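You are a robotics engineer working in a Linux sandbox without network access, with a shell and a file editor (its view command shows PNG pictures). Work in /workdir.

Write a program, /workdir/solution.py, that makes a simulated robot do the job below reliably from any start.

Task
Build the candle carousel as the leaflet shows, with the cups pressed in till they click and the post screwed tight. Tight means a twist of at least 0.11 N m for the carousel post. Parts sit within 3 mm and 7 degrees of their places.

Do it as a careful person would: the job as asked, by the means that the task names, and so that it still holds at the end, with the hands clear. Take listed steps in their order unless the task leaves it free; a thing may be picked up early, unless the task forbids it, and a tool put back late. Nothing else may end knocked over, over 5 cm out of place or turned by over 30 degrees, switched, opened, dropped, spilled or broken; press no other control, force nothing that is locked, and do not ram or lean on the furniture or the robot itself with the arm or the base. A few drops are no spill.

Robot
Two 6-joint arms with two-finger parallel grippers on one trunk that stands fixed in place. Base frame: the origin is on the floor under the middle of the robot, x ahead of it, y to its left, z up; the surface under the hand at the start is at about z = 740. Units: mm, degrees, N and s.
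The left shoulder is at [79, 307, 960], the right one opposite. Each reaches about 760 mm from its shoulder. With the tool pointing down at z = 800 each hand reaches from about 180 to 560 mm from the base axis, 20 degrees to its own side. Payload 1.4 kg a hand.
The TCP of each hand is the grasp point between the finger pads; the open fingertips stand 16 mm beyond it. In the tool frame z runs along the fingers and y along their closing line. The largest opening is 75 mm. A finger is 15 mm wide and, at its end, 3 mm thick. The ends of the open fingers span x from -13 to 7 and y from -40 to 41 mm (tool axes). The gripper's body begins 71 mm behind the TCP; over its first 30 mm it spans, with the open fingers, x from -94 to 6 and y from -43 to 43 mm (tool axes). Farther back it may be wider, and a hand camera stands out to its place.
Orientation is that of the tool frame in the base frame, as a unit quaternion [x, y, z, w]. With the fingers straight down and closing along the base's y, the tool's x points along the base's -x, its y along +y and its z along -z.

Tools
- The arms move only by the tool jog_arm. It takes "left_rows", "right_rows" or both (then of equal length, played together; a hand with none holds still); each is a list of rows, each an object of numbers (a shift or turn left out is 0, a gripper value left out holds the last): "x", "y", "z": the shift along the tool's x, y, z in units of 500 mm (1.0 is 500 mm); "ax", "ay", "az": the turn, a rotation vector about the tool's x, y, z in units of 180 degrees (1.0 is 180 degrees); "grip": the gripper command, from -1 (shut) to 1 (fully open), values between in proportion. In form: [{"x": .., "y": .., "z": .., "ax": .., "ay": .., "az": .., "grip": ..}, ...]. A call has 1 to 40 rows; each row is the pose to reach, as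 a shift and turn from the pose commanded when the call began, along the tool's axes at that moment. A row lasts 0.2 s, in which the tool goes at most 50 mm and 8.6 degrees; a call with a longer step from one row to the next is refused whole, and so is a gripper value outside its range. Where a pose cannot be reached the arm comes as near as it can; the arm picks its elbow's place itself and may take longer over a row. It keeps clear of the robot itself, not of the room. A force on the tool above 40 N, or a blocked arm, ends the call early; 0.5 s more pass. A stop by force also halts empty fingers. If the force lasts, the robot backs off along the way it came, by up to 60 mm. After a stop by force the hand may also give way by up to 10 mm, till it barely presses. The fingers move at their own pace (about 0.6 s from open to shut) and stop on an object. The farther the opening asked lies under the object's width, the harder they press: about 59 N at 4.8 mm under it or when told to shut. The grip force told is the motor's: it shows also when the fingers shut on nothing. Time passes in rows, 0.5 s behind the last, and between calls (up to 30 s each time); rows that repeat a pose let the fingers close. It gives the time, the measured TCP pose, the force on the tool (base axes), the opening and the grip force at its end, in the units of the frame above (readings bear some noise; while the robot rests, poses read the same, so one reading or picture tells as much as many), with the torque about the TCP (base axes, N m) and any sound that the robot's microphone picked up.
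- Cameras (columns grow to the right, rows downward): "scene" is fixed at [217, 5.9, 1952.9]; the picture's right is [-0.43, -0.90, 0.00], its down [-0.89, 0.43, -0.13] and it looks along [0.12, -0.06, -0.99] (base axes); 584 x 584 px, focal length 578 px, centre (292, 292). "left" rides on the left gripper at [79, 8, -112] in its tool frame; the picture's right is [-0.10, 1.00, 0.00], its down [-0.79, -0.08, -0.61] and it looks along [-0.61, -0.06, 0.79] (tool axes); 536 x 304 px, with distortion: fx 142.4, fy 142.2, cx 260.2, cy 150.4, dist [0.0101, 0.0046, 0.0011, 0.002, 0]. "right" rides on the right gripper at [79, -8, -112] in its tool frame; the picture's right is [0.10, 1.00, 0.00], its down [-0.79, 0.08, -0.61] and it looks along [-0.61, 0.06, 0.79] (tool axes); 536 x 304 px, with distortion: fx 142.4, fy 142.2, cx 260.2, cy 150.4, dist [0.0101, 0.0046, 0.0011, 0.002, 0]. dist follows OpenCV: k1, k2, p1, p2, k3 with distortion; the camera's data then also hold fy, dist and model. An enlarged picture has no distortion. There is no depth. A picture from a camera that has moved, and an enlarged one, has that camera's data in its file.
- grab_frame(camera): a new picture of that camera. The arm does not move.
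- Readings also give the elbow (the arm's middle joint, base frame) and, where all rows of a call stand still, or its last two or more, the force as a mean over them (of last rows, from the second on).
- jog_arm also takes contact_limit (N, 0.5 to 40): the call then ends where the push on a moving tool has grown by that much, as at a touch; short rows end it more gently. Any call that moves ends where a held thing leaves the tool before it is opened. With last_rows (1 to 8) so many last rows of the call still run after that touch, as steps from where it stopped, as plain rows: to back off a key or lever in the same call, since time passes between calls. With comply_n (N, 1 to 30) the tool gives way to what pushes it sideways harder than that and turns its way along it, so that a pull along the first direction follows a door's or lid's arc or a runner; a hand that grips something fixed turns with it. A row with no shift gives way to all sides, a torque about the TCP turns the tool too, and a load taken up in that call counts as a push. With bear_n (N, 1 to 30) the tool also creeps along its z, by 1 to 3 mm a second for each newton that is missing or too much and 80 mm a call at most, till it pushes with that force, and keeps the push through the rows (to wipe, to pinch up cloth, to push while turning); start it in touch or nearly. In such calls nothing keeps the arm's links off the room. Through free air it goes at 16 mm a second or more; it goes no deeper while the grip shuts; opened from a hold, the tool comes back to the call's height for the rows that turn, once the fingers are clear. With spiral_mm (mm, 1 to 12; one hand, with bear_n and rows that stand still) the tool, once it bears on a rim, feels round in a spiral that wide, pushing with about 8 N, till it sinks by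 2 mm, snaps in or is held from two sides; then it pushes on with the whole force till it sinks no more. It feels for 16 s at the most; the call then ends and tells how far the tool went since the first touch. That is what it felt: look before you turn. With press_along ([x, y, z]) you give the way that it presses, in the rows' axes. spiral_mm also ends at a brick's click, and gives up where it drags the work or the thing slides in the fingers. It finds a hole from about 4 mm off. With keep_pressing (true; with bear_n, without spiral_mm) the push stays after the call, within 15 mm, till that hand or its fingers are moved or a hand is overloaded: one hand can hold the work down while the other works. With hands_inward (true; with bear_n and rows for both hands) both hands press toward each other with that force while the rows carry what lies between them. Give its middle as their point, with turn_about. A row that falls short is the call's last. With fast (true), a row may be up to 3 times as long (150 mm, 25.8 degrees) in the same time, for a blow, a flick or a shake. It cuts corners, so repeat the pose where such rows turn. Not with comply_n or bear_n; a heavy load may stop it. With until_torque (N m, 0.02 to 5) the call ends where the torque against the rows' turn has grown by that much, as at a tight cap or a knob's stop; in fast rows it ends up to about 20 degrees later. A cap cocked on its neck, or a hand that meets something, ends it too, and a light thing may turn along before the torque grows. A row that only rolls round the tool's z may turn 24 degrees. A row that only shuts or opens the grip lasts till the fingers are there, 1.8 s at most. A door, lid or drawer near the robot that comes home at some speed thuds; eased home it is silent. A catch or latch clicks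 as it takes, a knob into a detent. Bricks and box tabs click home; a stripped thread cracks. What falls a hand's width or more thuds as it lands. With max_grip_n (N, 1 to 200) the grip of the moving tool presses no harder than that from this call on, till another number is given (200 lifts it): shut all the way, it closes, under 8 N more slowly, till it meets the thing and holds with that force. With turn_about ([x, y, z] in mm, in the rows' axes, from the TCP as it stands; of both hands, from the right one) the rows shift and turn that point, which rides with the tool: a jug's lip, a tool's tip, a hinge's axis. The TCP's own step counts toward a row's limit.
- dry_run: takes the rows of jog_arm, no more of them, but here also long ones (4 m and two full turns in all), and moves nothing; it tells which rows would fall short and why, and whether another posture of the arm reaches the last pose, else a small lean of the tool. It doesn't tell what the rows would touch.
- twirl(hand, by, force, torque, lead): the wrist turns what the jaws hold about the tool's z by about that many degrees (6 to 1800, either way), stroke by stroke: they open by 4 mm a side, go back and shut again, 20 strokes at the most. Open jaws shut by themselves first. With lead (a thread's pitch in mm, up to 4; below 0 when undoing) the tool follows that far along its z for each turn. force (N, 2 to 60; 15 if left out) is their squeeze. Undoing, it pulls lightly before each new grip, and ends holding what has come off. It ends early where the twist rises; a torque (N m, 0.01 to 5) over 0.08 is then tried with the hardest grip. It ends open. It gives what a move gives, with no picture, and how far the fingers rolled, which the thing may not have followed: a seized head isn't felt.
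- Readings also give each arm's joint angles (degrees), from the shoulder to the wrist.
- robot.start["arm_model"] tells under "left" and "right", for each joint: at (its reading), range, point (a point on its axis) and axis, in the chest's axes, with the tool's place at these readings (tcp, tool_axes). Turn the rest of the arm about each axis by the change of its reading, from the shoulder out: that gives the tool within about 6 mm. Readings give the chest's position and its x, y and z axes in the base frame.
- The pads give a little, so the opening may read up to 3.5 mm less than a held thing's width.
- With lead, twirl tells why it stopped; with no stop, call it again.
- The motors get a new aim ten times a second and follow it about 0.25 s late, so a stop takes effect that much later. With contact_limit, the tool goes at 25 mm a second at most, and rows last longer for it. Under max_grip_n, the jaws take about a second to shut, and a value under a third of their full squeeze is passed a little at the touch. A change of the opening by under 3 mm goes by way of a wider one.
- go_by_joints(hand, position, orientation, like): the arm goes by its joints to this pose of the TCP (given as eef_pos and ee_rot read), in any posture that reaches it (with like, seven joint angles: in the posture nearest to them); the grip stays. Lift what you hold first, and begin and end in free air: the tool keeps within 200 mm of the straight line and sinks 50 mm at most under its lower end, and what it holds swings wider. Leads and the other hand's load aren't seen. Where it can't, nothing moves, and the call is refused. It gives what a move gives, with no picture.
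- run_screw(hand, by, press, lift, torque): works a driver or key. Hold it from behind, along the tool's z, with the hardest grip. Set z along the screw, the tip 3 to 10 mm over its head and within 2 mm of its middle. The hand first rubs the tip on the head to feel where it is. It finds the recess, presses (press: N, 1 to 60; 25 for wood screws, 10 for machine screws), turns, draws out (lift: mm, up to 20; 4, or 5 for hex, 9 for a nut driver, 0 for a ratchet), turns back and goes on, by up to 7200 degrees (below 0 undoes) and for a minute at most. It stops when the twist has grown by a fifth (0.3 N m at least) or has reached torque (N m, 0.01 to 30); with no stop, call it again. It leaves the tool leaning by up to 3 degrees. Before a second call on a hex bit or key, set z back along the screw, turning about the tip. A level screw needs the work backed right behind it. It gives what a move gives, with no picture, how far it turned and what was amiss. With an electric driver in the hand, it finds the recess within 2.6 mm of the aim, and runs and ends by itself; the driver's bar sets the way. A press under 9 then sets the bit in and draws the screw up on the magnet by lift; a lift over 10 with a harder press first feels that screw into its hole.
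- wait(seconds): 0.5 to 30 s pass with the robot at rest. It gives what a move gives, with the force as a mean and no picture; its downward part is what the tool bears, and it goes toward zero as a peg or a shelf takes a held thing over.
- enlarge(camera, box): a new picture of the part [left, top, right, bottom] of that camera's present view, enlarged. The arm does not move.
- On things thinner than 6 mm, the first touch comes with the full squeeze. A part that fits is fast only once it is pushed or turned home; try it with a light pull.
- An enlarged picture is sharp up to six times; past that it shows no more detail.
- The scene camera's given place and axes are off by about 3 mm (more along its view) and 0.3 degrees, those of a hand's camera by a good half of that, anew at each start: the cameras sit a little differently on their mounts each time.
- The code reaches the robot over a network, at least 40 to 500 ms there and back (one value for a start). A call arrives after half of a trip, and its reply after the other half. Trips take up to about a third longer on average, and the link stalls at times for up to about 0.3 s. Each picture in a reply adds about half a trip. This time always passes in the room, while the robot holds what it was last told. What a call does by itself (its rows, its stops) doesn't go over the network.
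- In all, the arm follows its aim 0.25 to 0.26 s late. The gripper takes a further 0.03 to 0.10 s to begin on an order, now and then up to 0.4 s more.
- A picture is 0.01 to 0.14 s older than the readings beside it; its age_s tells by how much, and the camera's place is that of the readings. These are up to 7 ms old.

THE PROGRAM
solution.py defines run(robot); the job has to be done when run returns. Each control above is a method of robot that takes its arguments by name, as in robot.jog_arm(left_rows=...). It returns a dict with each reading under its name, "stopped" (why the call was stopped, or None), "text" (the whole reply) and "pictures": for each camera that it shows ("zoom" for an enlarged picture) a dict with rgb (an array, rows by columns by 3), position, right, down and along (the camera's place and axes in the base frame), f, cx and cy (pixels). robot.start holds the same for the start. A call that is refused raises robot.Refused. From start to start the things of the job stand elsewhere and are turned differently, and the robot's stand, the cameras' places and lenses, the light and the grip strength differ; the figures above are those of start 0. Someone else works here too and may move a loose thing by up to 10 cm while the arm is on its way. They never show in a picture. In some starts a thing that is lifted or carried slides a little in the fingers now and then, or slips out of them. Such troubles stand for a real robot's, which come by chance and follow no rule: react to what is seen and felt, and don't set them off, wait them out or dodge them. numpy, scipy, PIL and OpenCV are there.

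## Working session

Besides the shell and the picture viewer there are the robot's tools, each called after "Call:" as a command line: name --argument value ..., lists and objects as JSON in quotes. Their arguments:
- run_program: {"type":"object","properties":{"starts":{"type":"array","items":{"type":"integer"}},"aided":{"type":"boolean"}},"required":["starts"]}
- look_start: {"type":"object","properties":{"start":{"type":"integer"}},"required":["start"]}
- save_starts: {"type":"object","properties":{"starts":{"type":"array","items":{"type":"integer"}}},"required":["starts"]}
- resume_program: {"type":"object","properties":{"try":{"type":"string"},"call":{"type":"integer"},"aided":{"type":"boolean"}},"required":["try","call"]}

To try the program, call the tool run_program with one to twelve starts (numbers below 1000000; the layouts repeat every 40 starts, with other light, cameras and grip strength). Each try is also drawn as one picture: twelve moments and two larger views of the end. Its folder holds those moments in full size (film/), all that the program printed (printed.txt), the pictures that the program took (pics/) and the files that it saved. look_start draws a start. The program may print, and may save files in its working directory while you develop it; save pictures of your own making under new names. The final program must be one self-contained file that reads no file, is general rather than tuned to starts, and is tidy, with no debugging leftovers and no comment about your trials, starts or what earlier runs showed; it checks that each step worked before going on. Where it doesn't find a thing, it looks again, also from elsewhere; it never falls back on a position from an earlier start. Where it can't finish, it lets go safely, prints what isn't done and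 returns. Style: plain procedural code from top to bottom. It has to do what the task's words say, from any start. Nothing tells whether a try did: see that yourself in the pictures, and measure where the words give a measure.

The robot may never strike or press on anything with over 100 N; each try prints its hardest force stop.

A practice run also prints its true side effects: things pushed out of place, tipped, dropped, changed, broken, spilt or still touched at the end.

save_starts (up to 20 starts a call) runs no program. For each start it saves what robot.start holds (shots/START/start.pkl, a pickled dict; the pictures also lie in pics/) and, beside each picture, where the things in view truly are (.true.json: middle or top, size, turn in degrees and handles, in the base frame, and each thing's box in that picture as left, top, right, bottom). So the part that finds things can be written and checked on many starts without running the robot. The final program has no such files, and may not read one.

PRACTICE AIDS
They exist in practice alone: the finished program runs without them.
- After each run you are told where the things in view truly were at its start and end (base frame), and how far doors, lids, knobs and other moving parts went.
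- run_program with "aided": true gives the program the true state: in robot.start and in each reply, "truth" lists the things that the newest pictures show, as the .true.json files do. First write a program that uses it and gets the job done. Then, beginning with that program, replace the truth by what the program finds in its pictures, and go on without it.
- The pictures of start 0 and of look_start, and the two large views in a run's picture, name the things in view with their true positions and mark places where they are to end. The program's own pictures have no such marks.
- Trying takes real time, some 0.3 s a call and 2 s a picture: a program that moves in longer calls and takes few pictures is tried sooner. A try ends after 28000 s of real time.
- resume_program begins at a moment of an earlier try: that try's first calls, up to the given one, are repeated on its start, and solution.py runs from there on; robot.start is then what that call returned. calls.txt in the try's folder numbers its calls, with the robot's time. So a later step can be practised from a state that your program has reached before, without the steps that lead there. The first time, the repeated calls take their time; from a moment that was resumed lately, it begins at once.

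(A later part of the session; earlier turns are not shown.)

```bash
cd /workdir && cat src/7_hands.py
```

```text
# ---------------------------------------------------------------- watching the work

def find(thing, picture, reach=5.0, turns=()):
    """The pose and quality with which a thing shows in a picture, near where it is expected or turned by these angles."""
    pose = thing["pose"]
    level = thing["kind"] not in ("vane", "candle") and tilt_of(pose) < 4 and (thing["done"] or not thing["on"])
    prior = shift(*pose[:3, 3]) @ turn(Z, yaw_of(pose)) if level else pose
    spread = (4, 4, 1, 0.15, 0.15, 2) if level else (4, 4, 1, 1.5, 1.5, 2)
    guesses = [prior] + [prior @ turn(Z, degrees) for degrees in turns]
    guesses += list(shift(*ring(reach - 3, count=6).T) @ prior) if reach > 5 else []
    return max((fit(MODELS[thing["kind"]], guess, picture, spread, 5, others(thing)) for guess in guesses),
               key=lambda result: result[1])


def measure(thing, picture, reach=5.0, turns=()):
    """Correct a thing's pose by a picture, and with it that of the carousel if it is built in; tells whether it shows."""
    pose, quality = find(thing, picture, reach, turns)
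    if quality > GOOD_FIT:
        if thing["done"]:
            relocate(root_of(thing), shift(*(pose - thing["pose"])[:3, 3]) @ root_of(thing)["pose"])
        relocate(thing, pose)
    return quality > GOOD_FIT


def sight(hand, thing, reach=5.0, turns=()):
    if state[hand]["load"]:
        relocate(state[hand]["load"], load_pose(hand))
    if not measure(thing, snap(hand, corners_of(thing), reach + 3), reach, turns):
        thing["unsure"] = True
        raise Trouble(f"the {thing['kind']} is not where it was seen")


def load_pose(hand):
    return tool_of(hand) @ state[hand]["in hand"]


def holds(hand):
    return -4.5 < opening_of(hand) - state[hand]["width"] < 2


def sight_load(hand):
    """Find how the part sits between the fingers; it may have slid along them or turned about their closing line."""
    arm = state[hand]
    part = arm["load"]
    relocate(part, load_pose(hand))
    picture = snap(hand, corners_of(part), 12)
    pads = picture["tool"] @ shift(z=10)
    results = []
    for x, z, pitch in zip(*grid((0, -5, 5), (0, -5, 5), (0, -10, 10))):
        guess = pads @ shift(x, 0, z) @ turn(Y, pitch) @ shift(z=-10) @ arm["in hand"]
        pose, quality = fit(MODELS[part["kind"]], guess, picture, (2, 0.6, 2, 1, 3, 1.5), 3, with_riders(part)[1:], pads)
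        results.append((quality - 0.03 * bool(results), pose))
    quality, pose = max(results, key=lambda result: result[0])
    if quality < GOOD_FIT or not holds(hand):
        raise Trouble(f"the {part['kind']} does not show between the fingers")
    arm["in hand"] = inv(picture["tool"]) @ pose
    relocate(part, pose)


def view(thing, distance, again=False):
    """Bring a free hand's camera over a thing; again means from elsewhere than the last times, or with the other hand."""
    earlier = thing["views"] = thing["views"][-3:] if again else []
    options = []
    for hand in HANDS:
        postures = [joints for side, joints in earlier if side == hand]
        cost, joints = viewpoint(hand, middle_of(thing), distance, postures)
        cost += stretch(hand, middle_of(thing), 330) / 4 + 10 * len(postures) + 1000 * bool(state[hand]["load"])
        options.append((cost, hand, joints))
    _, hand, joints = min(options, key=lambda option: option[0])
    earlier.append((hand, go_to(hand, joints)))
    return hand


def match_riders(thing, picture):
    """Turn the base or the hub to where it fits a picture best with what it carries; tells whether it shows."""
    rotor = [rider for hub in all_of("hub") if hub is not thing for rider in with_riders(hub)]
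    group = [member for member in with_riders(thing) if not any(member is one for one in rotor)]
    solids = [solid for member in group for solid in moved(MODELS[member["kind"]]["solids"], inv(thing["pose"]) @ member["pose"])]
    model, turns = make_model(solids, MODELS[thing["kind"]]["holes"], 3.0), np.arange(0.0, 360, 10)
    fits = [fit(model, thing["pose"] @ turn(Z, degrees), picture, (4, 4, 2, 0.5, 0.5, 5), 6, others(*group))
            for degrees in turns]
    pose, quality = fits[np.argmax([quality for _, quality in fits] + 0.03 * np.cos(np.radians(turns)))]
    log('riders', thing["kind"], 'q %.2f' % quality, 'turn %.0f' % yaw_of(inv(thing["pose"]) @ pose))  # DEV
    if quality > GOOD_FIT:
        relocate(thing, thing["pose"] @ turn(Z, yaw_of(inv(thing["pose"]) @ pose)))
    return quality > GOOD_FIT


def look_for(thing, reach, again=False):
    """Look at a thing from close by, and search for it this far round where it is thought to be."""
    kind, before = thing["kind"], thing["pose"]
    picture = snap(view(thing, 130 + MODELS[kind]["radius"] + 1.3 * reach, again), corners_of(thing), reach)
    if thing["on"]:
        return (kind != "hub" or match_riders(thing, picture)) and measure(thing, picture, 10)
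    yaws = np.array(RESTING[kind][0][1], float)
    ways = [(shift(*-before[:2, 3]) @ before, yaws - yaws[len(yaws) // 2])]
    ways += resting_ways(kind, middle_of(thing), apart_from(thing)) if len(with_riders(thing)) == 1 else []
    pose, quality = recognise(kind, picture, middle_of(thing), apart_from(thing), reach, ways)
    laden = kind == "base" and len(done_of("cup")) > 0
    if quality > CLUES[kind][4] - 0.25 * laden:
        relocate(thing, shift(*pose[:3, 3]) @ turn(Z, yaw_of(pose)) if kind == "base" else pose)
        if not laden or match_riders(thing, picture):
            return True
        relocate(thing, before)
    return False


def search(thing):
    """Look for a loose thing that is not where it was seen: round about, then all over the table."""
    kind, riders = thing["kind"], with_riders(thing)
    if look_for(thing, 130) and look_for(thing, 20):
        return True
    state["fallen"].add(kind)
    if look_for(thing, 130, True) and look_for(thing, 20):
        return True
    pictures = table_pictures(0)
    things[:] = others(*riders)
    try:
        found = find_all({kind: len(all_of(kind)) + 1}, pictures)
        pose = things.pop()["pose"] if found else thing["pose"]
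    finally:
        things.extend(riders)
    relocate(thing, pose)
    return found and (look_for(thing, 20) or look_for(thing, 20, True))


def on_table(part):
    """A part's pose if it had fallen straight down."""
    return shift(z=TABLE - corners_of(part)[:, 2].min()) @ part["pose"]


def come_loose(part):
    """Note that a part is out of its place with all that sat on it, and may lie any way round."""
    for rider in with_riders(part):
        rider.update(on=None, seat=None, done=False, unsure=True)
        state["fallen"].add(rider["kind"])


def strayed(part):
    """Whether a part that does not show in its place is found elsewhere; if so, it is noted there."""
    state["fallen"].add(part["kind"])
    double = add_thing(part["kind"], on_table(part))
    try:
        found = search(double)
    finally:
        things[:] = others(double)
    if found:
        come_loose(part)
        part["pose"] = double["pose"]
    return found


def inspect(thing):
    """Find a thing's pose anew, searching for it if it has gone."""
    if not look_for(thing, 20):
        if thing["on"]:
            root = root_of(thing)
            if not look_for(root, 20):
                look_for(root, 130, True)
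            if not (thing["fast"] or look_for(thing, 20, True) or look_for(thing, 20, True)):
                strayed(thing)
        elif not (look_for(thing, 20, True) or search(thing)):
            raise Trouble(f"a {thing['kind']} was not found")
    thing["unsure"] = False


def check_seat(hand, part):
    """Look whether a part sits in its seat, from where the hand is or else from other places; if not, it is to do again."""
    kind, shown = part["kind"], False
    mark = part if kind == "hub" else part["on"]
    for attempt in range(4):
        if attempt:
            hand = view(part, 190, attempt > 1)
        if measure(mark, snap(hand, corners_of(mark), 13), 10):
            if mark is part:
                return
            goal = seat_pose(kind, part["on"], part["seat"])
            relocate(part, goal @ turn(Z, yaw_of(inv(goal) @ part["pose"])) if kind != "vane" else goal @ DROOP)
            pose, quality = find(part, snap(hand, corners_of(part)), 8)
            error = inv(goal) @ pose
            log('sits', kind, 'q %.2f' % quality, error[:3, 3], 'tilt %.1f' % tilt_of(error))  # DEV
            if quality > GOOD_FIT and norm(error[:3, 3]) < 3.2 and tilt_of(error) < 8:
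                return
            shown |= quality > 0.8
    if shown:
        come_loose(part)
    elif not strayed(part):
        return
    raise Trouble(f"a {kind} does not sit well")


# ---------------------------------------------------------------- taking and placing

def approach(hand, part, grasp, width, hover):
    """Bring the open fingers round a part, correcting by the camera on the way down."""
    set_fingers(hand, width + FINGER_ROOM)
    go_to(hand, joints_for(hand, shift(z=hover) @ part["pose"] @ grasp))
    sight(hand, part, 10)
    state[hand].update(width=width, hover=hover, top=tool_of(hand)[2, 3])
    settle(hand, shift(z=hover - 4) @ part["pose"] @ grasp, 3, 25)
    settle(hand, shift(z=14) @ part["pose"] @ grasp, 3)
    sight(hand, part)
    settle(hand, part["pose"] @ grasp, 1.0)


def rise(hand):
    """Go straight up to the height from which the hand came down, or as far as the arm reaches."""
    top, state[hand]["top"] = state[hand]["top"], None
    if top is not None:
        path = line_to(hand, shift(z=max(0.0, top - tool_of(hand)[2, 3])) @ tool_of(hand))
        drive(hand, path[joint_room(hand, path) > 0], 12.0)


def clasp(hand, part):
    set_fingers(hand, 0)
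    if not holds(hand):
        raise Trouble(f"the fingers missed the {part['kind']}")


def unclasp(hand):
    relax(hand)
    state[hand]["load"] = None
    set_fingers(hand, state[hand]["width"] + FINGER_ROOM)


def pick(hand, part, grasp, width, hover):
    approach(hand, part, grasp, width, hover)
    clasp(hand, part)
    part.update(on=None, seat=None)
    state[hand].update({"load": part, "in hand": inv(grasp), "misses": 0})
    state["hub turns"] = 0
    rise(hand)
    sight_load(hand)


def bring_over(hand, goal):
    arm = state[hand]
    go_to(hand, joints_for(hand, shift(z=arm["hover"]) @ goal @ inv(arm["in hand"])))
    arm["top"] = tool_of(hand)[2, 3]
    sight_load(hand)


def set_down(hand, goal):
    """Put the part in the hand on the table."""
    arm = state[hand]
    part = arm["load"]
    bring_over(hand, goal)
    settle(hand, shift(z=8) @ goal @ inv(arm["in hand"]), 2.5, 12)
    move(hand, goal @ inv(arm["in hand"]), 3.0, 1.5)
    relocate(part, shift(*(load_pose(hand) - goal)[:2, 3]) @ goal)
    part["moves"] += 1
    unclasp(hand)
    rise(hand)


def nudge(part):
    """Sweep a part that cannot be taken as it lies a little way along the table."""
    hand, start, end, outcome = plan_nudge(part)
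    part["moves"] += 1
    set_fingers(hand, 0, 10)
    go_to(hand, joints_for(hand, shift(z=35) @ start))
    planned = middle_of(part)
    measure(part, snap(hand, corners_of(part), 13), 10)
    error = shift(*middle_of(part) - planned)
    state[hand].update(width=0.0, top=tool_of(hand)[2, 3])
    part["unsure"] = True
    settle(hand, error @ start, 2.0)
    move(hand, error @ end, 6.0)
    move(hand, error @ shift(*(start - end)[:3, 3] / 5) @ end)
    relocate(part, outcome)
    rise(hand)


def peek(hand, post):
    """The hub in the hand hides the post, so swing the arm aside for a look, ending with its play on the way back."""
    arm = state[hand]
    move(hand, shift(z=arm["top"] - tool_of(hand)[2, 3]) @ tool_of(hand))
    joints = joints_of(hand)
    swings = np.outer([-1, 1], np.eye(6)[0]) * np.degrees(80 / norm((post["pose"] - arm_root(hand))[:2, 3]))
    gaps = gaps_at(hand, joints + 1.3 * swings, carried_by(hand), others(arm["load"]))[:, 0]
    swing = swings[np.argmax(put(inv(tool_at(hand, joints + swings)), [middle_of(post)])[:, 0, X] - 20 * lack(gaps, 15))]
    drive(hand, [joints + 1.3 * swing, joints + swing], 20.0)
    try:
        sight(hand, post["on"], 10)
        sight(hand, post)
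    finally:
        drive(hand, [joints], 20.0)


def line_up(hand, support, seat, height, within, reach=5.0):
    """Hold the part this high above its seat, correcting by what the camera shows of its support."""
    for attempt in range(4):
        if support["kind"] != "post":
            sight(hand, support, reach)
        elif not attempt:
            peek(hand, support)
        goal = support["pose"] @ shift(z=height) @ seat
        error = as_step(inv(goal) @ load_pose(hand))
        if norm(error[:2]) < within and abs(error[2]) < 3 and norm(error[3:]) < 2:
            return
        move(hand, goal @ inv(state[hand]["in hand"]))


def height_over(hand, support, seat, force):
    """How far the pressed part is above its seat; for the post, which must not be let go too early, the camera tells."""
    pose, quality = find(support, snap(hand, corners_of(support))) if support["kind"] == "base" else (None, 0)
    log('height by readings %.1f' % ((load_pose(hand) - support["pose"] @ seat)[2, 3] + ARM_FLEX * force))  # DEV
    if quality > GOOD_FIT:
        return (load_pose(hand) - pose @ seat)[2, 3]
    return (load_pose(hand) - support["pose"] @ seat)[2, 3] + ARM_FLEX * force


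def push_home(hand, part, support, seat):
    """Lower the part into its seat and press it; tells whether it went in, as a cup shows by its click.

    The soft arm gives way sideways when it is sent deeper than it can go, so it is aimed anew at the height reached.
    """
    kind, clicks = part["kind"], state["clicks"]
    goal = support["pose"] @ seat @ inv(state[hand]["in hand"])
    move(hand, goal, 3.0, 0.0)
    for force in PARTS[kind]["push"] * np.array([1, 1.4, 1.8]):
        gap = (tool_of(hand) - goal)[2, 3]
        if gap > 2.5:
            move(hand, shift(z=gap - 1) @ goal, 3.0, 0.0)
        drive(hand, [], 3.0, force)
        part["fast"] = kind == "cup" and state["clicks"] > clicks
        height = np.nan if kind == "cup" else height_over(hand, support, seat, force)
        log('pushed', kind, force, 'gap %.1f height %.1f' % (gap, height), 'clicks', state["clicks"] - clicks, state["reading"][hand + "_contact_force"])  # DEV
        if part["fast"] or -8 < height < PARTS[kind]["within"]:
            return True
    return False


def insert(hand, goal, support, number):
    """Put the part in the hand into a seat; if it catches on the rim, lift it and try again a little aside."""
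    arm = state[hand]
    part = arm["load"]
    kind, seat = part["kind"], inv(support["pose"]) @ goal
    low = PARTS[kind]["depth"] + 7
    bring_over(hand, goal)
    line_up(hand, support, seat, arm["hover"] - 4, 2.5, 10)
    for aside in shift(*np.vstack([np.zeros((2, 3)), ring(2.0, count=4)]).T):
        move(hand, support["pose"] @ shift(z=low) @ seat @ inv(arm["in hand"]))
        sight_load(hand)
        line_up(hand, support, aside @ seat, low, 0.8)
        if push_home(hand, part, support, aside @ seat):
            unclasp(hand)
            relocate(part, support["pose"] @ seat)
            part.update(on=support, seat=number, done=kind != "post")
            rise(hand)
            return
        relax(hand)
    arm["misses"] += 1
    support["unsure"] = True
    raise Trouble(f"the {kind} does not go into its seat")


def stroke(hand, thing, grasps, force, **options):
    """Take hold of a thing, turn it along a row of grasps and let go; gives why the turn was stopped, if it was."""
    clasp(hand, thing)
    tools = thing["pose"] @ grasps
    path = reachable(hand, joints_for(hand, shift(*(tool_of(hand) - tools[0])[:3, 3]) @ tools))
    drive(hand, path[1:3], 4.0, force)
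    stopped = follow(hand, path[3:], 4.0, force, **options)
    unclasp(hand)
    return stopped


def screw(post):
    """Turn the post home stroke by stroke, pressing so that the base stays put, till the twist rises twice running."""
    base = post["on"]
    hand, grasps, width = plan_stroke(post, -200)
    log('strokes', hand, len(grasps), tilt_of(grasps[0]))  # DEV
    approach(hand, post, grasps[0], width, HOVER["post"])
    tight = 0
    for _ in range(3 + 450 // len(grasps)):
        yaw = yaw_of(base["pose"])
        stopped = stroke(hand, post, grasps, 14.0, until_torque=0.18)
        if stopped and "torque" not in stopped:
            raise Trouble(f"the {hand} arm was stopped: {stopped}")
        sight(hand, base, 8, np.arange(-45.0, 45, 7.5))
        slip = wrap(yaw_of(base["pose"]) - yaw)
        tight = tight + 1 if stopped or abs(slip) > 10 else 0
        post["pose"] = post["pose"] @ turn(Z, -slip)
        sight(hand, post)
        height = (post["pose"] - base["pose"])[2, 3]
        log('stroke', 'stopped' * bool(stopped), 'slip %.1f' % slip, 'height %.1f' % height)  # DEV
        if tight >= 2 and height < 2:
            post.update(pose=base["pose"].copy(), done=True, fast=True)
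            rise(hand)
            return
        path = reachable(hand, joints_for(hand, post["pose"] @ grasps))
        drive(hand, path[np.argmin(norm(path - joints_of(hand), axis=1))::-1], 20.0)
        sight(hand, post)
        settle(hand, post["pose"] @ grasps[0], 1.5)
    raise Trouble("the post does not get tight")


def turn_hub(hub, degrees):
    state["hub turns"] += 1
    hand, grasps, width = plan_stroke(hub, degrees)
    approach(hand, hub, grasps[0], width, HOVER["hub"])
    hub["unsure"] = True
    if stroke(hand, hub, grasps, 0.0):
        raise Trouble("the hub does not turn")
    relocate(hub, hub["pose"] @ grasps[-1] @ inv(grasps[0]))
    hub["unsure"] = False
    rise(hand)
    sight(hand, hub, 5, (-8, 8))
```

```bash
cd /workdir && cat src/8_job.py src/4_arm.py
```

```text
# ---------------------------------------------------------------- the job

def carry_carousel():
    """Take the carousel to where the arms work better, if there is such a place and it is seen to be free."""
    base, seen = all_of("base")[0], []
    while plan := plan_carry(base):
        hand, grasp, width, hover, goal = plan
        near = [thing for thing in others(base, *seen) if thing["kind"] in PARTS and not thing["on"]
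                and norm((middle_of(thing) - goal[:3, 3])[:2]) < 220]
        for thing in near:
            inspect(thing)
        seen += near
        if not near:
            log('carry', hand, base["pose"][:2, 3], goal[:2, 3], tilt_of(grasp))  # DEV
            state["carousel goal"] = goal
            pick(hand, base, grasp, width, hover)
            deliver(hand)
            return


def deliver(hand):
    """Take what is in the hand to its seat and see that it sits there, or put it on the table."""
    part = state[hand]["load"]
    goal, seat = (state["carousel goal"], None) if part["kind"] == "base" else plan_delivery(hand)
    if seat is None:
        set_down(hand, goal)
        part["unsure"] = True
        return
    insert(hand, goal, *seat)
    if part["done"] and not part["fast"]:
        check_seat(hand, part)


def advance(kind):
    """Do the next thing toward building in the parts of this kind."""
    base, loaded = all_of("base")[0], [hand for hand in HANDS if state[hand]["load"]]
    inspected = [thing for thing in things if thing["unsure"] and not is_held(thing) and (thing["done"] or not loaded)]
    for thing in inspected:
        inspect(thing)
    if loaded:
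        return deliver(loaded[0])
    waiting = [part for part in all_of(kind) if not part["done"]]
    if not free_seats(kind):
        return None
    if not waiting:
        state["fallen"].add(kind)
        if not find_all({kind: len(all_of(kind)) + 1}, table_pictures(0)):
            raise Trouble(f"a {kind} was not found")
        return None
    part = state["part"] = min(waiting, key=lambda part: (part["failures"] // 2, -part["moves"],
                                                          norm(middle_of(part) - middle_of(base))))
    if kind == "post" and part["on"] is base:
        return screw(part)
    if not done_of("hub") and state["carried for"].count(kind) < 2 + part["failures"] // 2:
        state["carried for"].append(kind)
        return carry_carousel()
    if not state["hub turns"] and not any(part is thing for thing in inspected):
        inspect(part)
    plan = plan_pick(part)
    if plan is None:
        return nudge(part)
    hand, grasp, width, degrees = plan
    if degrees:
        return turn_hub(all_of("hub")[0], degrees)
    pick(hand, part, grasp, width, HOVER[kind])
    return deliver(hand)


def is_held(thing):
    return any(state[hand]["load"] is root_of(thing) for hand in HANDS)


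def recover():
    """After a mishap: take the push off, note a part that has slipped out, and get the hands up and clear."""
    call("wait", seconds=2)
    state["hub turns"] = 0
    for hand in HANDS:
        arm = state[hand]
        part = arm["load"]
        relax(hand)
        if part and not holds(hand):
            relocate(part, load_pose(hand))
            relocate(part, on_table(part))
            state["fallen"].add(part["kind"])
            part["unsure"], arm["load"] = True, None
        if not arm["load"] and arm["top"] is not None:
            unclasp(hand)
        rise(hand)


def attempt(step, *arguments):
    """Take a step; tells whether it went without a mishap."""
    try:
        step(*arguments)
        return True
    except (Trouble, state["robot"].Refused) as trouble:
        state["last trouble"] = str(trouble)
        log('TROUBLE', trouble)  # DEV
        return False


def build(kind):
    """Build in all parts of one kind; tells whether that worked."""
    mishaps = 0
    for _ in range(16 + 16 * PARTS[kind]["count"]):
        if len(done_of(kind)) == PARTS[kind]["count"] or not free_seats(kind) or mishaps > 8:
            break
        before = len(done_of(kind))
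        if not attempt(advance, kind):
            mishaps += 1
            (state["part"] or all_of("base")[0])["failures"] += 1
            attempt(recover)
        mishaps *= len(done_of(kind)) <= before
        checkpoint(kind)  # DEV
    return len(done_of(kind)) == PARTS[kind]["count"]


def review():
    """Look the loosely sitting parts over once more; one that is out of place is to do again."""
    hub = all_of("hub")[0]
    inspect(hub)
    for part in done_of("vane") + done_of("candle"):
        check_seat(min(HANDS, key=lambda hand: norm(tool_of(hand)[:3, 3] - middle_of(hub))), part)


def clear_hand(hand):
    """Put down what the hand still holds, and take it out of the way."""
    part = state[hand]["load"]
    if part and part["kind"] == "base":
        set_down(hand, state["carousel goal"])
    elif part:
        poses, _, gaps = table_poses(part)
        set_down(hand, plan_put_down(hand, poses, 50 * lack(gaps, 8))[1])
    park(hand)


def run(robot):
    set_up(robot)
    if any(attempt(survey) for _ in range(3)):
        for _ in range(4):
            if not all(build(kind) for kind in PARTS):
                break
            if attempt(review) and all(len(done_of(kind)) == part["count"] for kind, part in PARTS.items()):
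                break
    for hand in HANDS:
        if not attempt(clear_hand, hand):
            attempt(recover)
            attempt(clear_hand, hand)
    missing = [f"{part['count'] - len(done_of(kind))} x {kind}" for kind, part in PARTS.items()
               if len(done_of(kind)) < part["count"]]
    print(f"Not built in: {', '.join(missing)} ({state['last trouble']})." if missing else "The carousel is built.")


# ---------------------------------------------------------------- moving an arm

FRICTION = np.array([0.13, 0.25, 0.2, 0.2, 0.17, 0.2])      # how far each joint stays behind its command
STIFFNESS = np.array([80.0, 80, 80, 11, 10, 10])            # N m per radian
ARM_FLEX = 0.2                                              # mm per N that the readings do not show
FULL_OPENING = 75.0


def call(control, **arguments):
    state["reading"] = getattr(state["robot"], control)(**arguments)
    state["clicks"] += any(sound in state["reading"]["text"].partition("heard:")[2] for sound in ("snap", "click"))
    return state["reading"]


def joints_of(hand):
    return np.delete(state["reading"][hand + "_joint angles"], 2) + state[hand]["offsets"]


def tool_of(hand):
    return tool_at(hand, joints_of(hand))


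def opening_of(hand):
    return state["reading"][hand + "_grip_width"]


def row_of(pose):
    step = as_step(pose)
    return dict(zip(("x", "y", "z", "ax", "ay", "az"), map(float, np.r_[step[:3] / 500, step[3:] / 180])))


def subdivide(hand, path, millimetres, degrees):
    """Cut a path of joint angles into steps in which the tool goes no farther than this."""
    fine = [np.asarray(path[0])]
    for start, end in zip(path, path[1:]):
        tools = tool_at(hand, np.linspace(start, end, 9))
        steps = inv(tools[:-1]) @ tools[1:]
        angles = Rotation.from_matrix(steps[:, :3, :3]).magnitude()
        count = 8 * max(norm(steps[:, :3, 3], axis=1).max() / millimetres, np.degrees(angles.max()) / degrees)
        fine += list(np.linspace(start, end, int(count) + 2)[1:])
    return np.array(fine)


def give(hand, joints, force):
    """How far the soft joints must be sent beyond a posture, to press straight down with the fingertips."""
    nudged = tool_at(hand, joints[..., None, :] + np.vstack([np.zeros(6), np.eye(6) * 0.01]))
    heights = put(nudged, [(0, 0, 10)])[..., 0, 2] / 1000
    return np.degrees(force * (heights[..., :1] - heights[..., 1:]) / np.radians(0.01) / STIFFNESS)


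def aim_of(hand):
    """The posture that the next move starts from: in free air the measured one, in touch the one last aimed at."""
    return joints_of(hand) if state[hand]["force"] is None else state[hand]["aim"]


def follow(hand, path, pace=35.0, force=None, **options):
    """Drive through these joint angles, making up for the joints' friction; in touch, press down with a force."""
    arm = state[hand]
    path = subdivide(hand, [aim_of(hand), *path], pace, min(6.5, pace))
    pushes = give(hand, path, force or 0.0)
    ramp = int(np.ceil(abs((force or 0.0) - (arm["force"] or 0.0)) / 2))
    pushes = np.vstack([np.linspace(arm["push"], pushes[0], ramp + 1), pushes[1:]])
    path = np.vstack([np.tile(path[0], (ramp, 1)), path])
    for first in range(0, len(path) - 1, 36):
        origin = inv(tool_at(hand, path[first] - arm["offsets"] + arm["slack"] + arm["push"]))
        rows = []
        for k in range(first + 1, min(first + 37, len(path))):
            slack = np.clip(arm["slack"] + 3 * (path[k] - path[k - 1]), -FRICTION, FRICTION)
            rows.append(row_of(origin @ tool_at(hand, path[k] - arm["offsets"] + slack + pushes[k])))
            arm.update(aim=path[k], slack=slack, push=pushes[k], force=force)
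        if call("jog_arm", **{hand + "_rows": rows + rows[-1:]}, **options)["stopped"]:
            arm.update(slack=np.zeros(6), push=np.zeros(6), force=None)
            return state["reading"]["stopped"]
    return None


def line_to(hand, goal):
    """The joint angles along a straight move of the tool."""
    start = tool_at(hand, aim_of(hand))
    step = as_step(inv(start) @ goal)
    count = int(max(norm(step[:3]) / 8, norm(step[3:]) / 4)) + 1
    return joints_for(hand, np.array([start @ from_step(step * (k + 1) / count) for k in range(count)]))


def reachable(hand, joints):
    if not np.all(joint_room(hand, joints) > 0):
        raise Trouble(f"the work is out of the {hand} arm's reach")
    return joints


def drive(hand, path, pace, force=None):
    stopped = follow(hand, path, pace, force)
    if stopped:
        raise Trouble(f"the {hand} arm was stopped: {stopped}")


def move(hand, goal, pace=12.0, force=None):
    drive(hand, reachable(hand, line_to(hand, goal)), pace, force)


def settle(hand, goal, within, blocked=6.0):
    """Move straight, then correct by the readings; if the hand stays far behind, something is in its way."""
    for _ in range(3):
        move(hand, goal)
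        miss = norm((tool_of(hand) - goal)[:3, 3] * [1, 1, 0.6])
        if miss > blocked:
            state[hand]["force"] = 0.0
            relax(hand)
            raise Trouble(f"something is in the way of the {hand} hand")
        if miss < within:
            return


def relax(hand):
    """Take the push off the hand, leaving it where it has got to."""
    if state[hand]["force"] is not None:
        follow(hand, [joints_of(hand)], 12.0)


def set_fingers(hand, opening, squeeze=200):
    grip = float(np.clip(2 * opening / FULL_OPENING - 1, -1, 1))
    call("jog_arm", **{hand + "_rows": [dict(grip=grip)]}, max_grip_n=squeeze)
    return opening_of(hand)


# ---------------------------------------------------------------- keeping clear

SHELF = make_model([(slab((-80, 170), (-430, 430), (812, 877)), "dark"),
                    (lathe((45, 877), (45, 1500), count=12), "dark")]
                   + [(lathe((58, 877), (58, 1015), count=12) + [60, y, 0], "dark") for y in (-300, 300)], step=30)
FOREARM_BALLS = np.array([(0, 0, 0, 48)] + [(x, 0, ELBOW_OFFSET, 42) for x in (20, 70, 120, 170, 210)], float)
WRIST_BALLS = np.array([(0, -22, 0, 44), (0, 22, 0, 44), (25, 0, 55, 46), (WRIST, 0, 55, 40), (WRIST, 0, 0, 40)]
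                       + [(WRIST + x, y, 80, 22) for x, y, _ in ring(19, count=6)], float)
BODY_BALLS = np.array([(x, y, -80, 16) for x in (-72, -44, -16) for y in (-33, -11, 11, 33)]
                      + [(x, y, z, 7.5) for x in (-88, -1) for y in np.linspace(-39, 39, 8) for z in (-64, -78)]
                      + [(-78, y, -100, 16) for y in (-10, 10)] + [(-44, 0, z, 33) for z in (-110, -138)], float)


def finger_balls(opening):
    """Balls (x, y, z, radius) that fill the fingers, in the tool frame."""
    balls = []
    for z in (14.8, 12.5, 10, 7, 4, 0, -4, -9, -15, -22, -30, -40, -50, -60):
        back = np.interp(z, (-57, -45, -12, 14, 16), (-90, -64, -30, -8, -6))
        inner, outer = np.interp(z, (-60, -12, 14), (2.3, 0.7, 0.25)), np.interp(z, (-60, -12, 15), (27, 7.4, 2.7))
        radius = (outer - inner) / 2
        for x in np.linspace(back + radius, 6.3 - radius, 2 + int((6.3 - back - 2 * radius) / max(4, 1.7 * radius))):
            balls += [(x, side * (opening / 2 + inner + radius), z, radius) for side in (-1, 1)]
    return np.array(balls)


def hand_balls(hand, opening):
    """The whole hand, thickened the more the farther from the fingertips."""
    camera = state[hand]["mount"][:3, 3]
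    stalk = [(x, camera[1], -122, 6) for x in range(-5, 70, 12)] + [(*camera + [7, 0, -10], 18)]
    balls = np.vstack([finger_balls(opening), BODY_BALLS, stalk])
    balls[:, 3] += np.interp(norm(balls[:, :3] - [0, 0, 14], axis=1), (0, 60, 160), (0, 1.8, 10))
    return balls


def part_balls(kind, in_hand):
    points = MODELS[kind]["point"]
    points = put(in_hand, points[np.unique(np.round(points / 5), axis=0, return_index=True)[1]])
    return np.c_[points, np.ones(len(points))]


def centres_of(frames, balls):
    """Where the balls' centres lie with each of the frames; the array runs over frames, axes and balls."""
    return (frames[..., :3, :].reshape(-1, 4) @ np.c_[balls[:, :3], np.ones(len(balls))].T).reshape(-1, 3, len(balls))


def arm_balls(hand, joints, carried):
    """Centres and radii of the balls that fill forearm, wrist and what the wrist carries."""
    _, fore, wrist, tool = links(hand, joints)
    groups = (fore, FOREARM_BALLS), (wrist, WRIST_BALLS), (tool, carried)
    return np.concatenate([centres_of(*group) for group in groups], 2), np.concatenate([balls[:, 3] for _, balls in groups])


def model_gaps(centres, radii, obstacles, far=25.0):
    """For each set of balls, its gap to the nearest of the obstacles (model, pose), as far as this matters."""
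    gaps = np.full(len(centres), float(far))
    lows, highs = centres - (radii + far), centres + (radii + far)
    set_low, set_high, ball_low, ball_high = lows.min(2), highs.max(2), lows.min(0).T, highs.max(0).T
    for model, pose in obstacles:
        for (corners, _), planes in zip(model["solids"], model["planes"]):
            corners = put(pose, corners)
            low, high = corners.min(0), corners.max(0)
            balls = np.flatnonzero(np.all((ball_high > low) & (ball_low < high), 1))
            if len(balls):
                sets = np.flatnonzero(np.all((set_high > low) & (set_low < high), 1))
                near = abs(centres[sets][:, :, balls] - (low + high)[:, None] / 2) - (high - low)[:, None] / 2
                row, ball = np.nonzero(near.max(1) < radii[balls] + far)
                row, ball, planes = sets[row], balls[ball], planes @ inv(pose)
                np.minimum.at(gaps, row, np.max(planes[:, :3] @ centres[row, :, ball].T + planes[:, 3:], 0) - radii[ball])
    return gaps


def placed(some_things):
    return [(MODELS[thing["kind"]], thing["pose"]) for thing in some_things]


def other_hand(hand):
    return HANDS[1 - HANDS.index(hand)]


def parked(hand):
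    return joints_for(hand, shift(300, 390 * SIDE[hand], 1060) @ pointing(20 * SIDE[hand], 20))


def gaps_at(hand, joints, carried, around, other_joints=None, far=25.0):
    """For each posture, the arm's gap to things, wall and robot, and its height over the table."""
    centres, radii = arm_balls(hand, joints, carried)
    heights = np.min(centres[:, Z] - radii, 1) - state["floor"]
    gaps = model_gaps(centres, radii, placed(around) + [(SHELF, np.eye(4))], far)
    gaps = np.minimum(gaps, state["wall"] - np.max(centres[:, Y] + radii, 1))
    centres, radii = centres[:, :, radii > 14], radii[radii > 14]
    other = other_hand(hand)
    other_joints = parked(other) if other_joints is None else other_joints
    other_centres, other_radii = arm_balls(other, other_joints, hand_balls(other, FULL_OPENING))
    low, high = (centres - radii).min(2), (centres + radii).max(2)
    for centre, radius in zip(other_centres[0].T[other_radii > 14], other_radii[other_radii > 14] + 30):
        sets = np.flatnonzero(np.maximum(low - centre, centre - high).max(1) < radius + far)
        gaps[sets] = np.minimum(gaps[sets], np.min(norm(centres[sets] - centre[:, None], axis=1) - radii, 1) - radius)
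    upper = links(hand, joints)[0]
    own = centres[:, :, len(FOREARM_BALLS):] - upper[:, :3, 3:]
    own -= upper[:, :3, 2:3] * np.clip(np.sum(own * upper[:, :3, 2:3], 1, keepdims=True), 0, UPPER_ARM)
    gaps = np.minimum(gaps, np.min(norm(own, axis=1) - radii[len(FOREARM_BALLS):], 1) - 45)
    return np.c_[gaps, heights]


def carried_by(hand):
    arm = state[hand]
    load = [part_balls(rider["kind"], arm["in hand"] @ inv(arm["load"]["pose"]) @ rider["pose"])
            for rider in (with_riders(arm["load"]) if arm["load"] else [])]
    return np.vstack([hand_balls(hand, opening_of(hand))] + load)


def joint_room(hand, joints):
    """How many degrees a posture is from the nearest joint limit or the stretched elbow."""
    told = joints - state[hand]["offsets"]
    room = np.minimum(told - JOINT_LOW, JOINT_HIGH - told).min(-1)
    return np.nan_to_num(np.minimum(room, 0.55 * (told[..., 2] - 27)), nan=-1.0)


def route(hand, goal):
    """A path of joint angles through free air to the goal posture; where none has wide gaps, narrower ones will do."""
    start, carried, around = joints_of(hand), carried_by(hand), apart_from(state[hand]["load"])
    ends, other_joints = np.array([start, goal]), joints_of(other_hand(hand))
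    end_tools, end_gaps = tool_at(hand, ends), gaps_at(hand, ends, carried, around, other_joints)

    def clear(joints, caution=1.0):
        """Close to an end that is tight itself, less is asked for."""
        away = np.maximum(norm(tool_at(hand, joints)[:, None, :3, 3] - end_tools[:, :3, 3], axis=2) - 12, 0)
        wanted = np.min(end_gaps - 1.5 / caution + caution * away[..., None] * [0.12, 0.4], 1)
        wanted = np.minimum(wanted, caution * np.array([16, 60]))
        return np.all(gaps_at(hand, joints, carried, around, other_joints, 17) >= wanted, 1)

    if clear(subdivide(hand, ends, 8, 3)).all():
        return [goal]
    sideways = shift(*np.vstack([np.zeros(3), ring(50, count=6)]).T)[:, None, None]
    rises = sideways @ shift(z=np.array([10.0, 30, 60, 110, 170, 240]))[:, None] @ end_tools
    backs = end_tools @ shift(z=-np.array([30.0, 70, 130]))[:, None]
    nodes = np.vstack([joints_for(hand, rises[0]).reshape(-1, 6), joints_for(hand, backs).reshape(-1, 6)])
    for count, scatter, caution in ((40, 10, 1), (120, 18, 1), (150, 14, 0.6), (300, 25, 0.35)):
        between = start + dice.uniform(-0.1, 1.1, (count, 1)) * (goal - start)
        nodes = np.vstack([nodes, between + dice.normal([0, -scatter, -scatter / 2, 0, 0, 0], scatter, (count, 6))])
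        nodes = np.vstack([nodes, joints_for(hand, rises[1:]).reshape(-1, 6)]) if count == 120 else nodes
        points = nodes[joint_room(hand, nodes) > 2]
        points = np.vstack([ends, points[clear(points, caution)] if len(points) else points])
        lengths = norm((points[:, None] - points) * [1, 1, 0.8, 0.5, 0.5, 0.4], axis=2) + 5
        lengths += lengths ** 2 / (200 * caution ** 2) * (count > 40)
        checked = set()
        while len(checked) < 2 * count:
            before = dijkstra(lengths, indices=0, return_predecessors=True)[1]
            if before[1] < 0:
                break
            chain = [1]
            while chain[0] != 0:
                chain.insert(0, before[chain[0]])
            for edge in zip(chain, chain[1:]):
                if edge not in checked:
                    checked.add(edge)
                    if not clear(subdivide(hand, points[list(edge)], 8, 3), caution).all():
                        lengths[edge] = lengths[edge[::-1]] = np.inf
                        break
            else:
                log('route', count, len(chain)) if count > 40 else 0  # DEV
                return list(points[chain[1:]])
    raise Trouble(f"no free way for the {hand} arm")


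def travel(hand, goal):
    """Take the arm through free air to the goal posture."""
    drive(hand, route(hand, reachable(hand, goal)), 35.0 if state[hand]["load"] is None else 25.0)


def park(hand):
    if norm(joints_of(hand) - parked(hand)) > 12:
        travel(hand, parked(hand))
```

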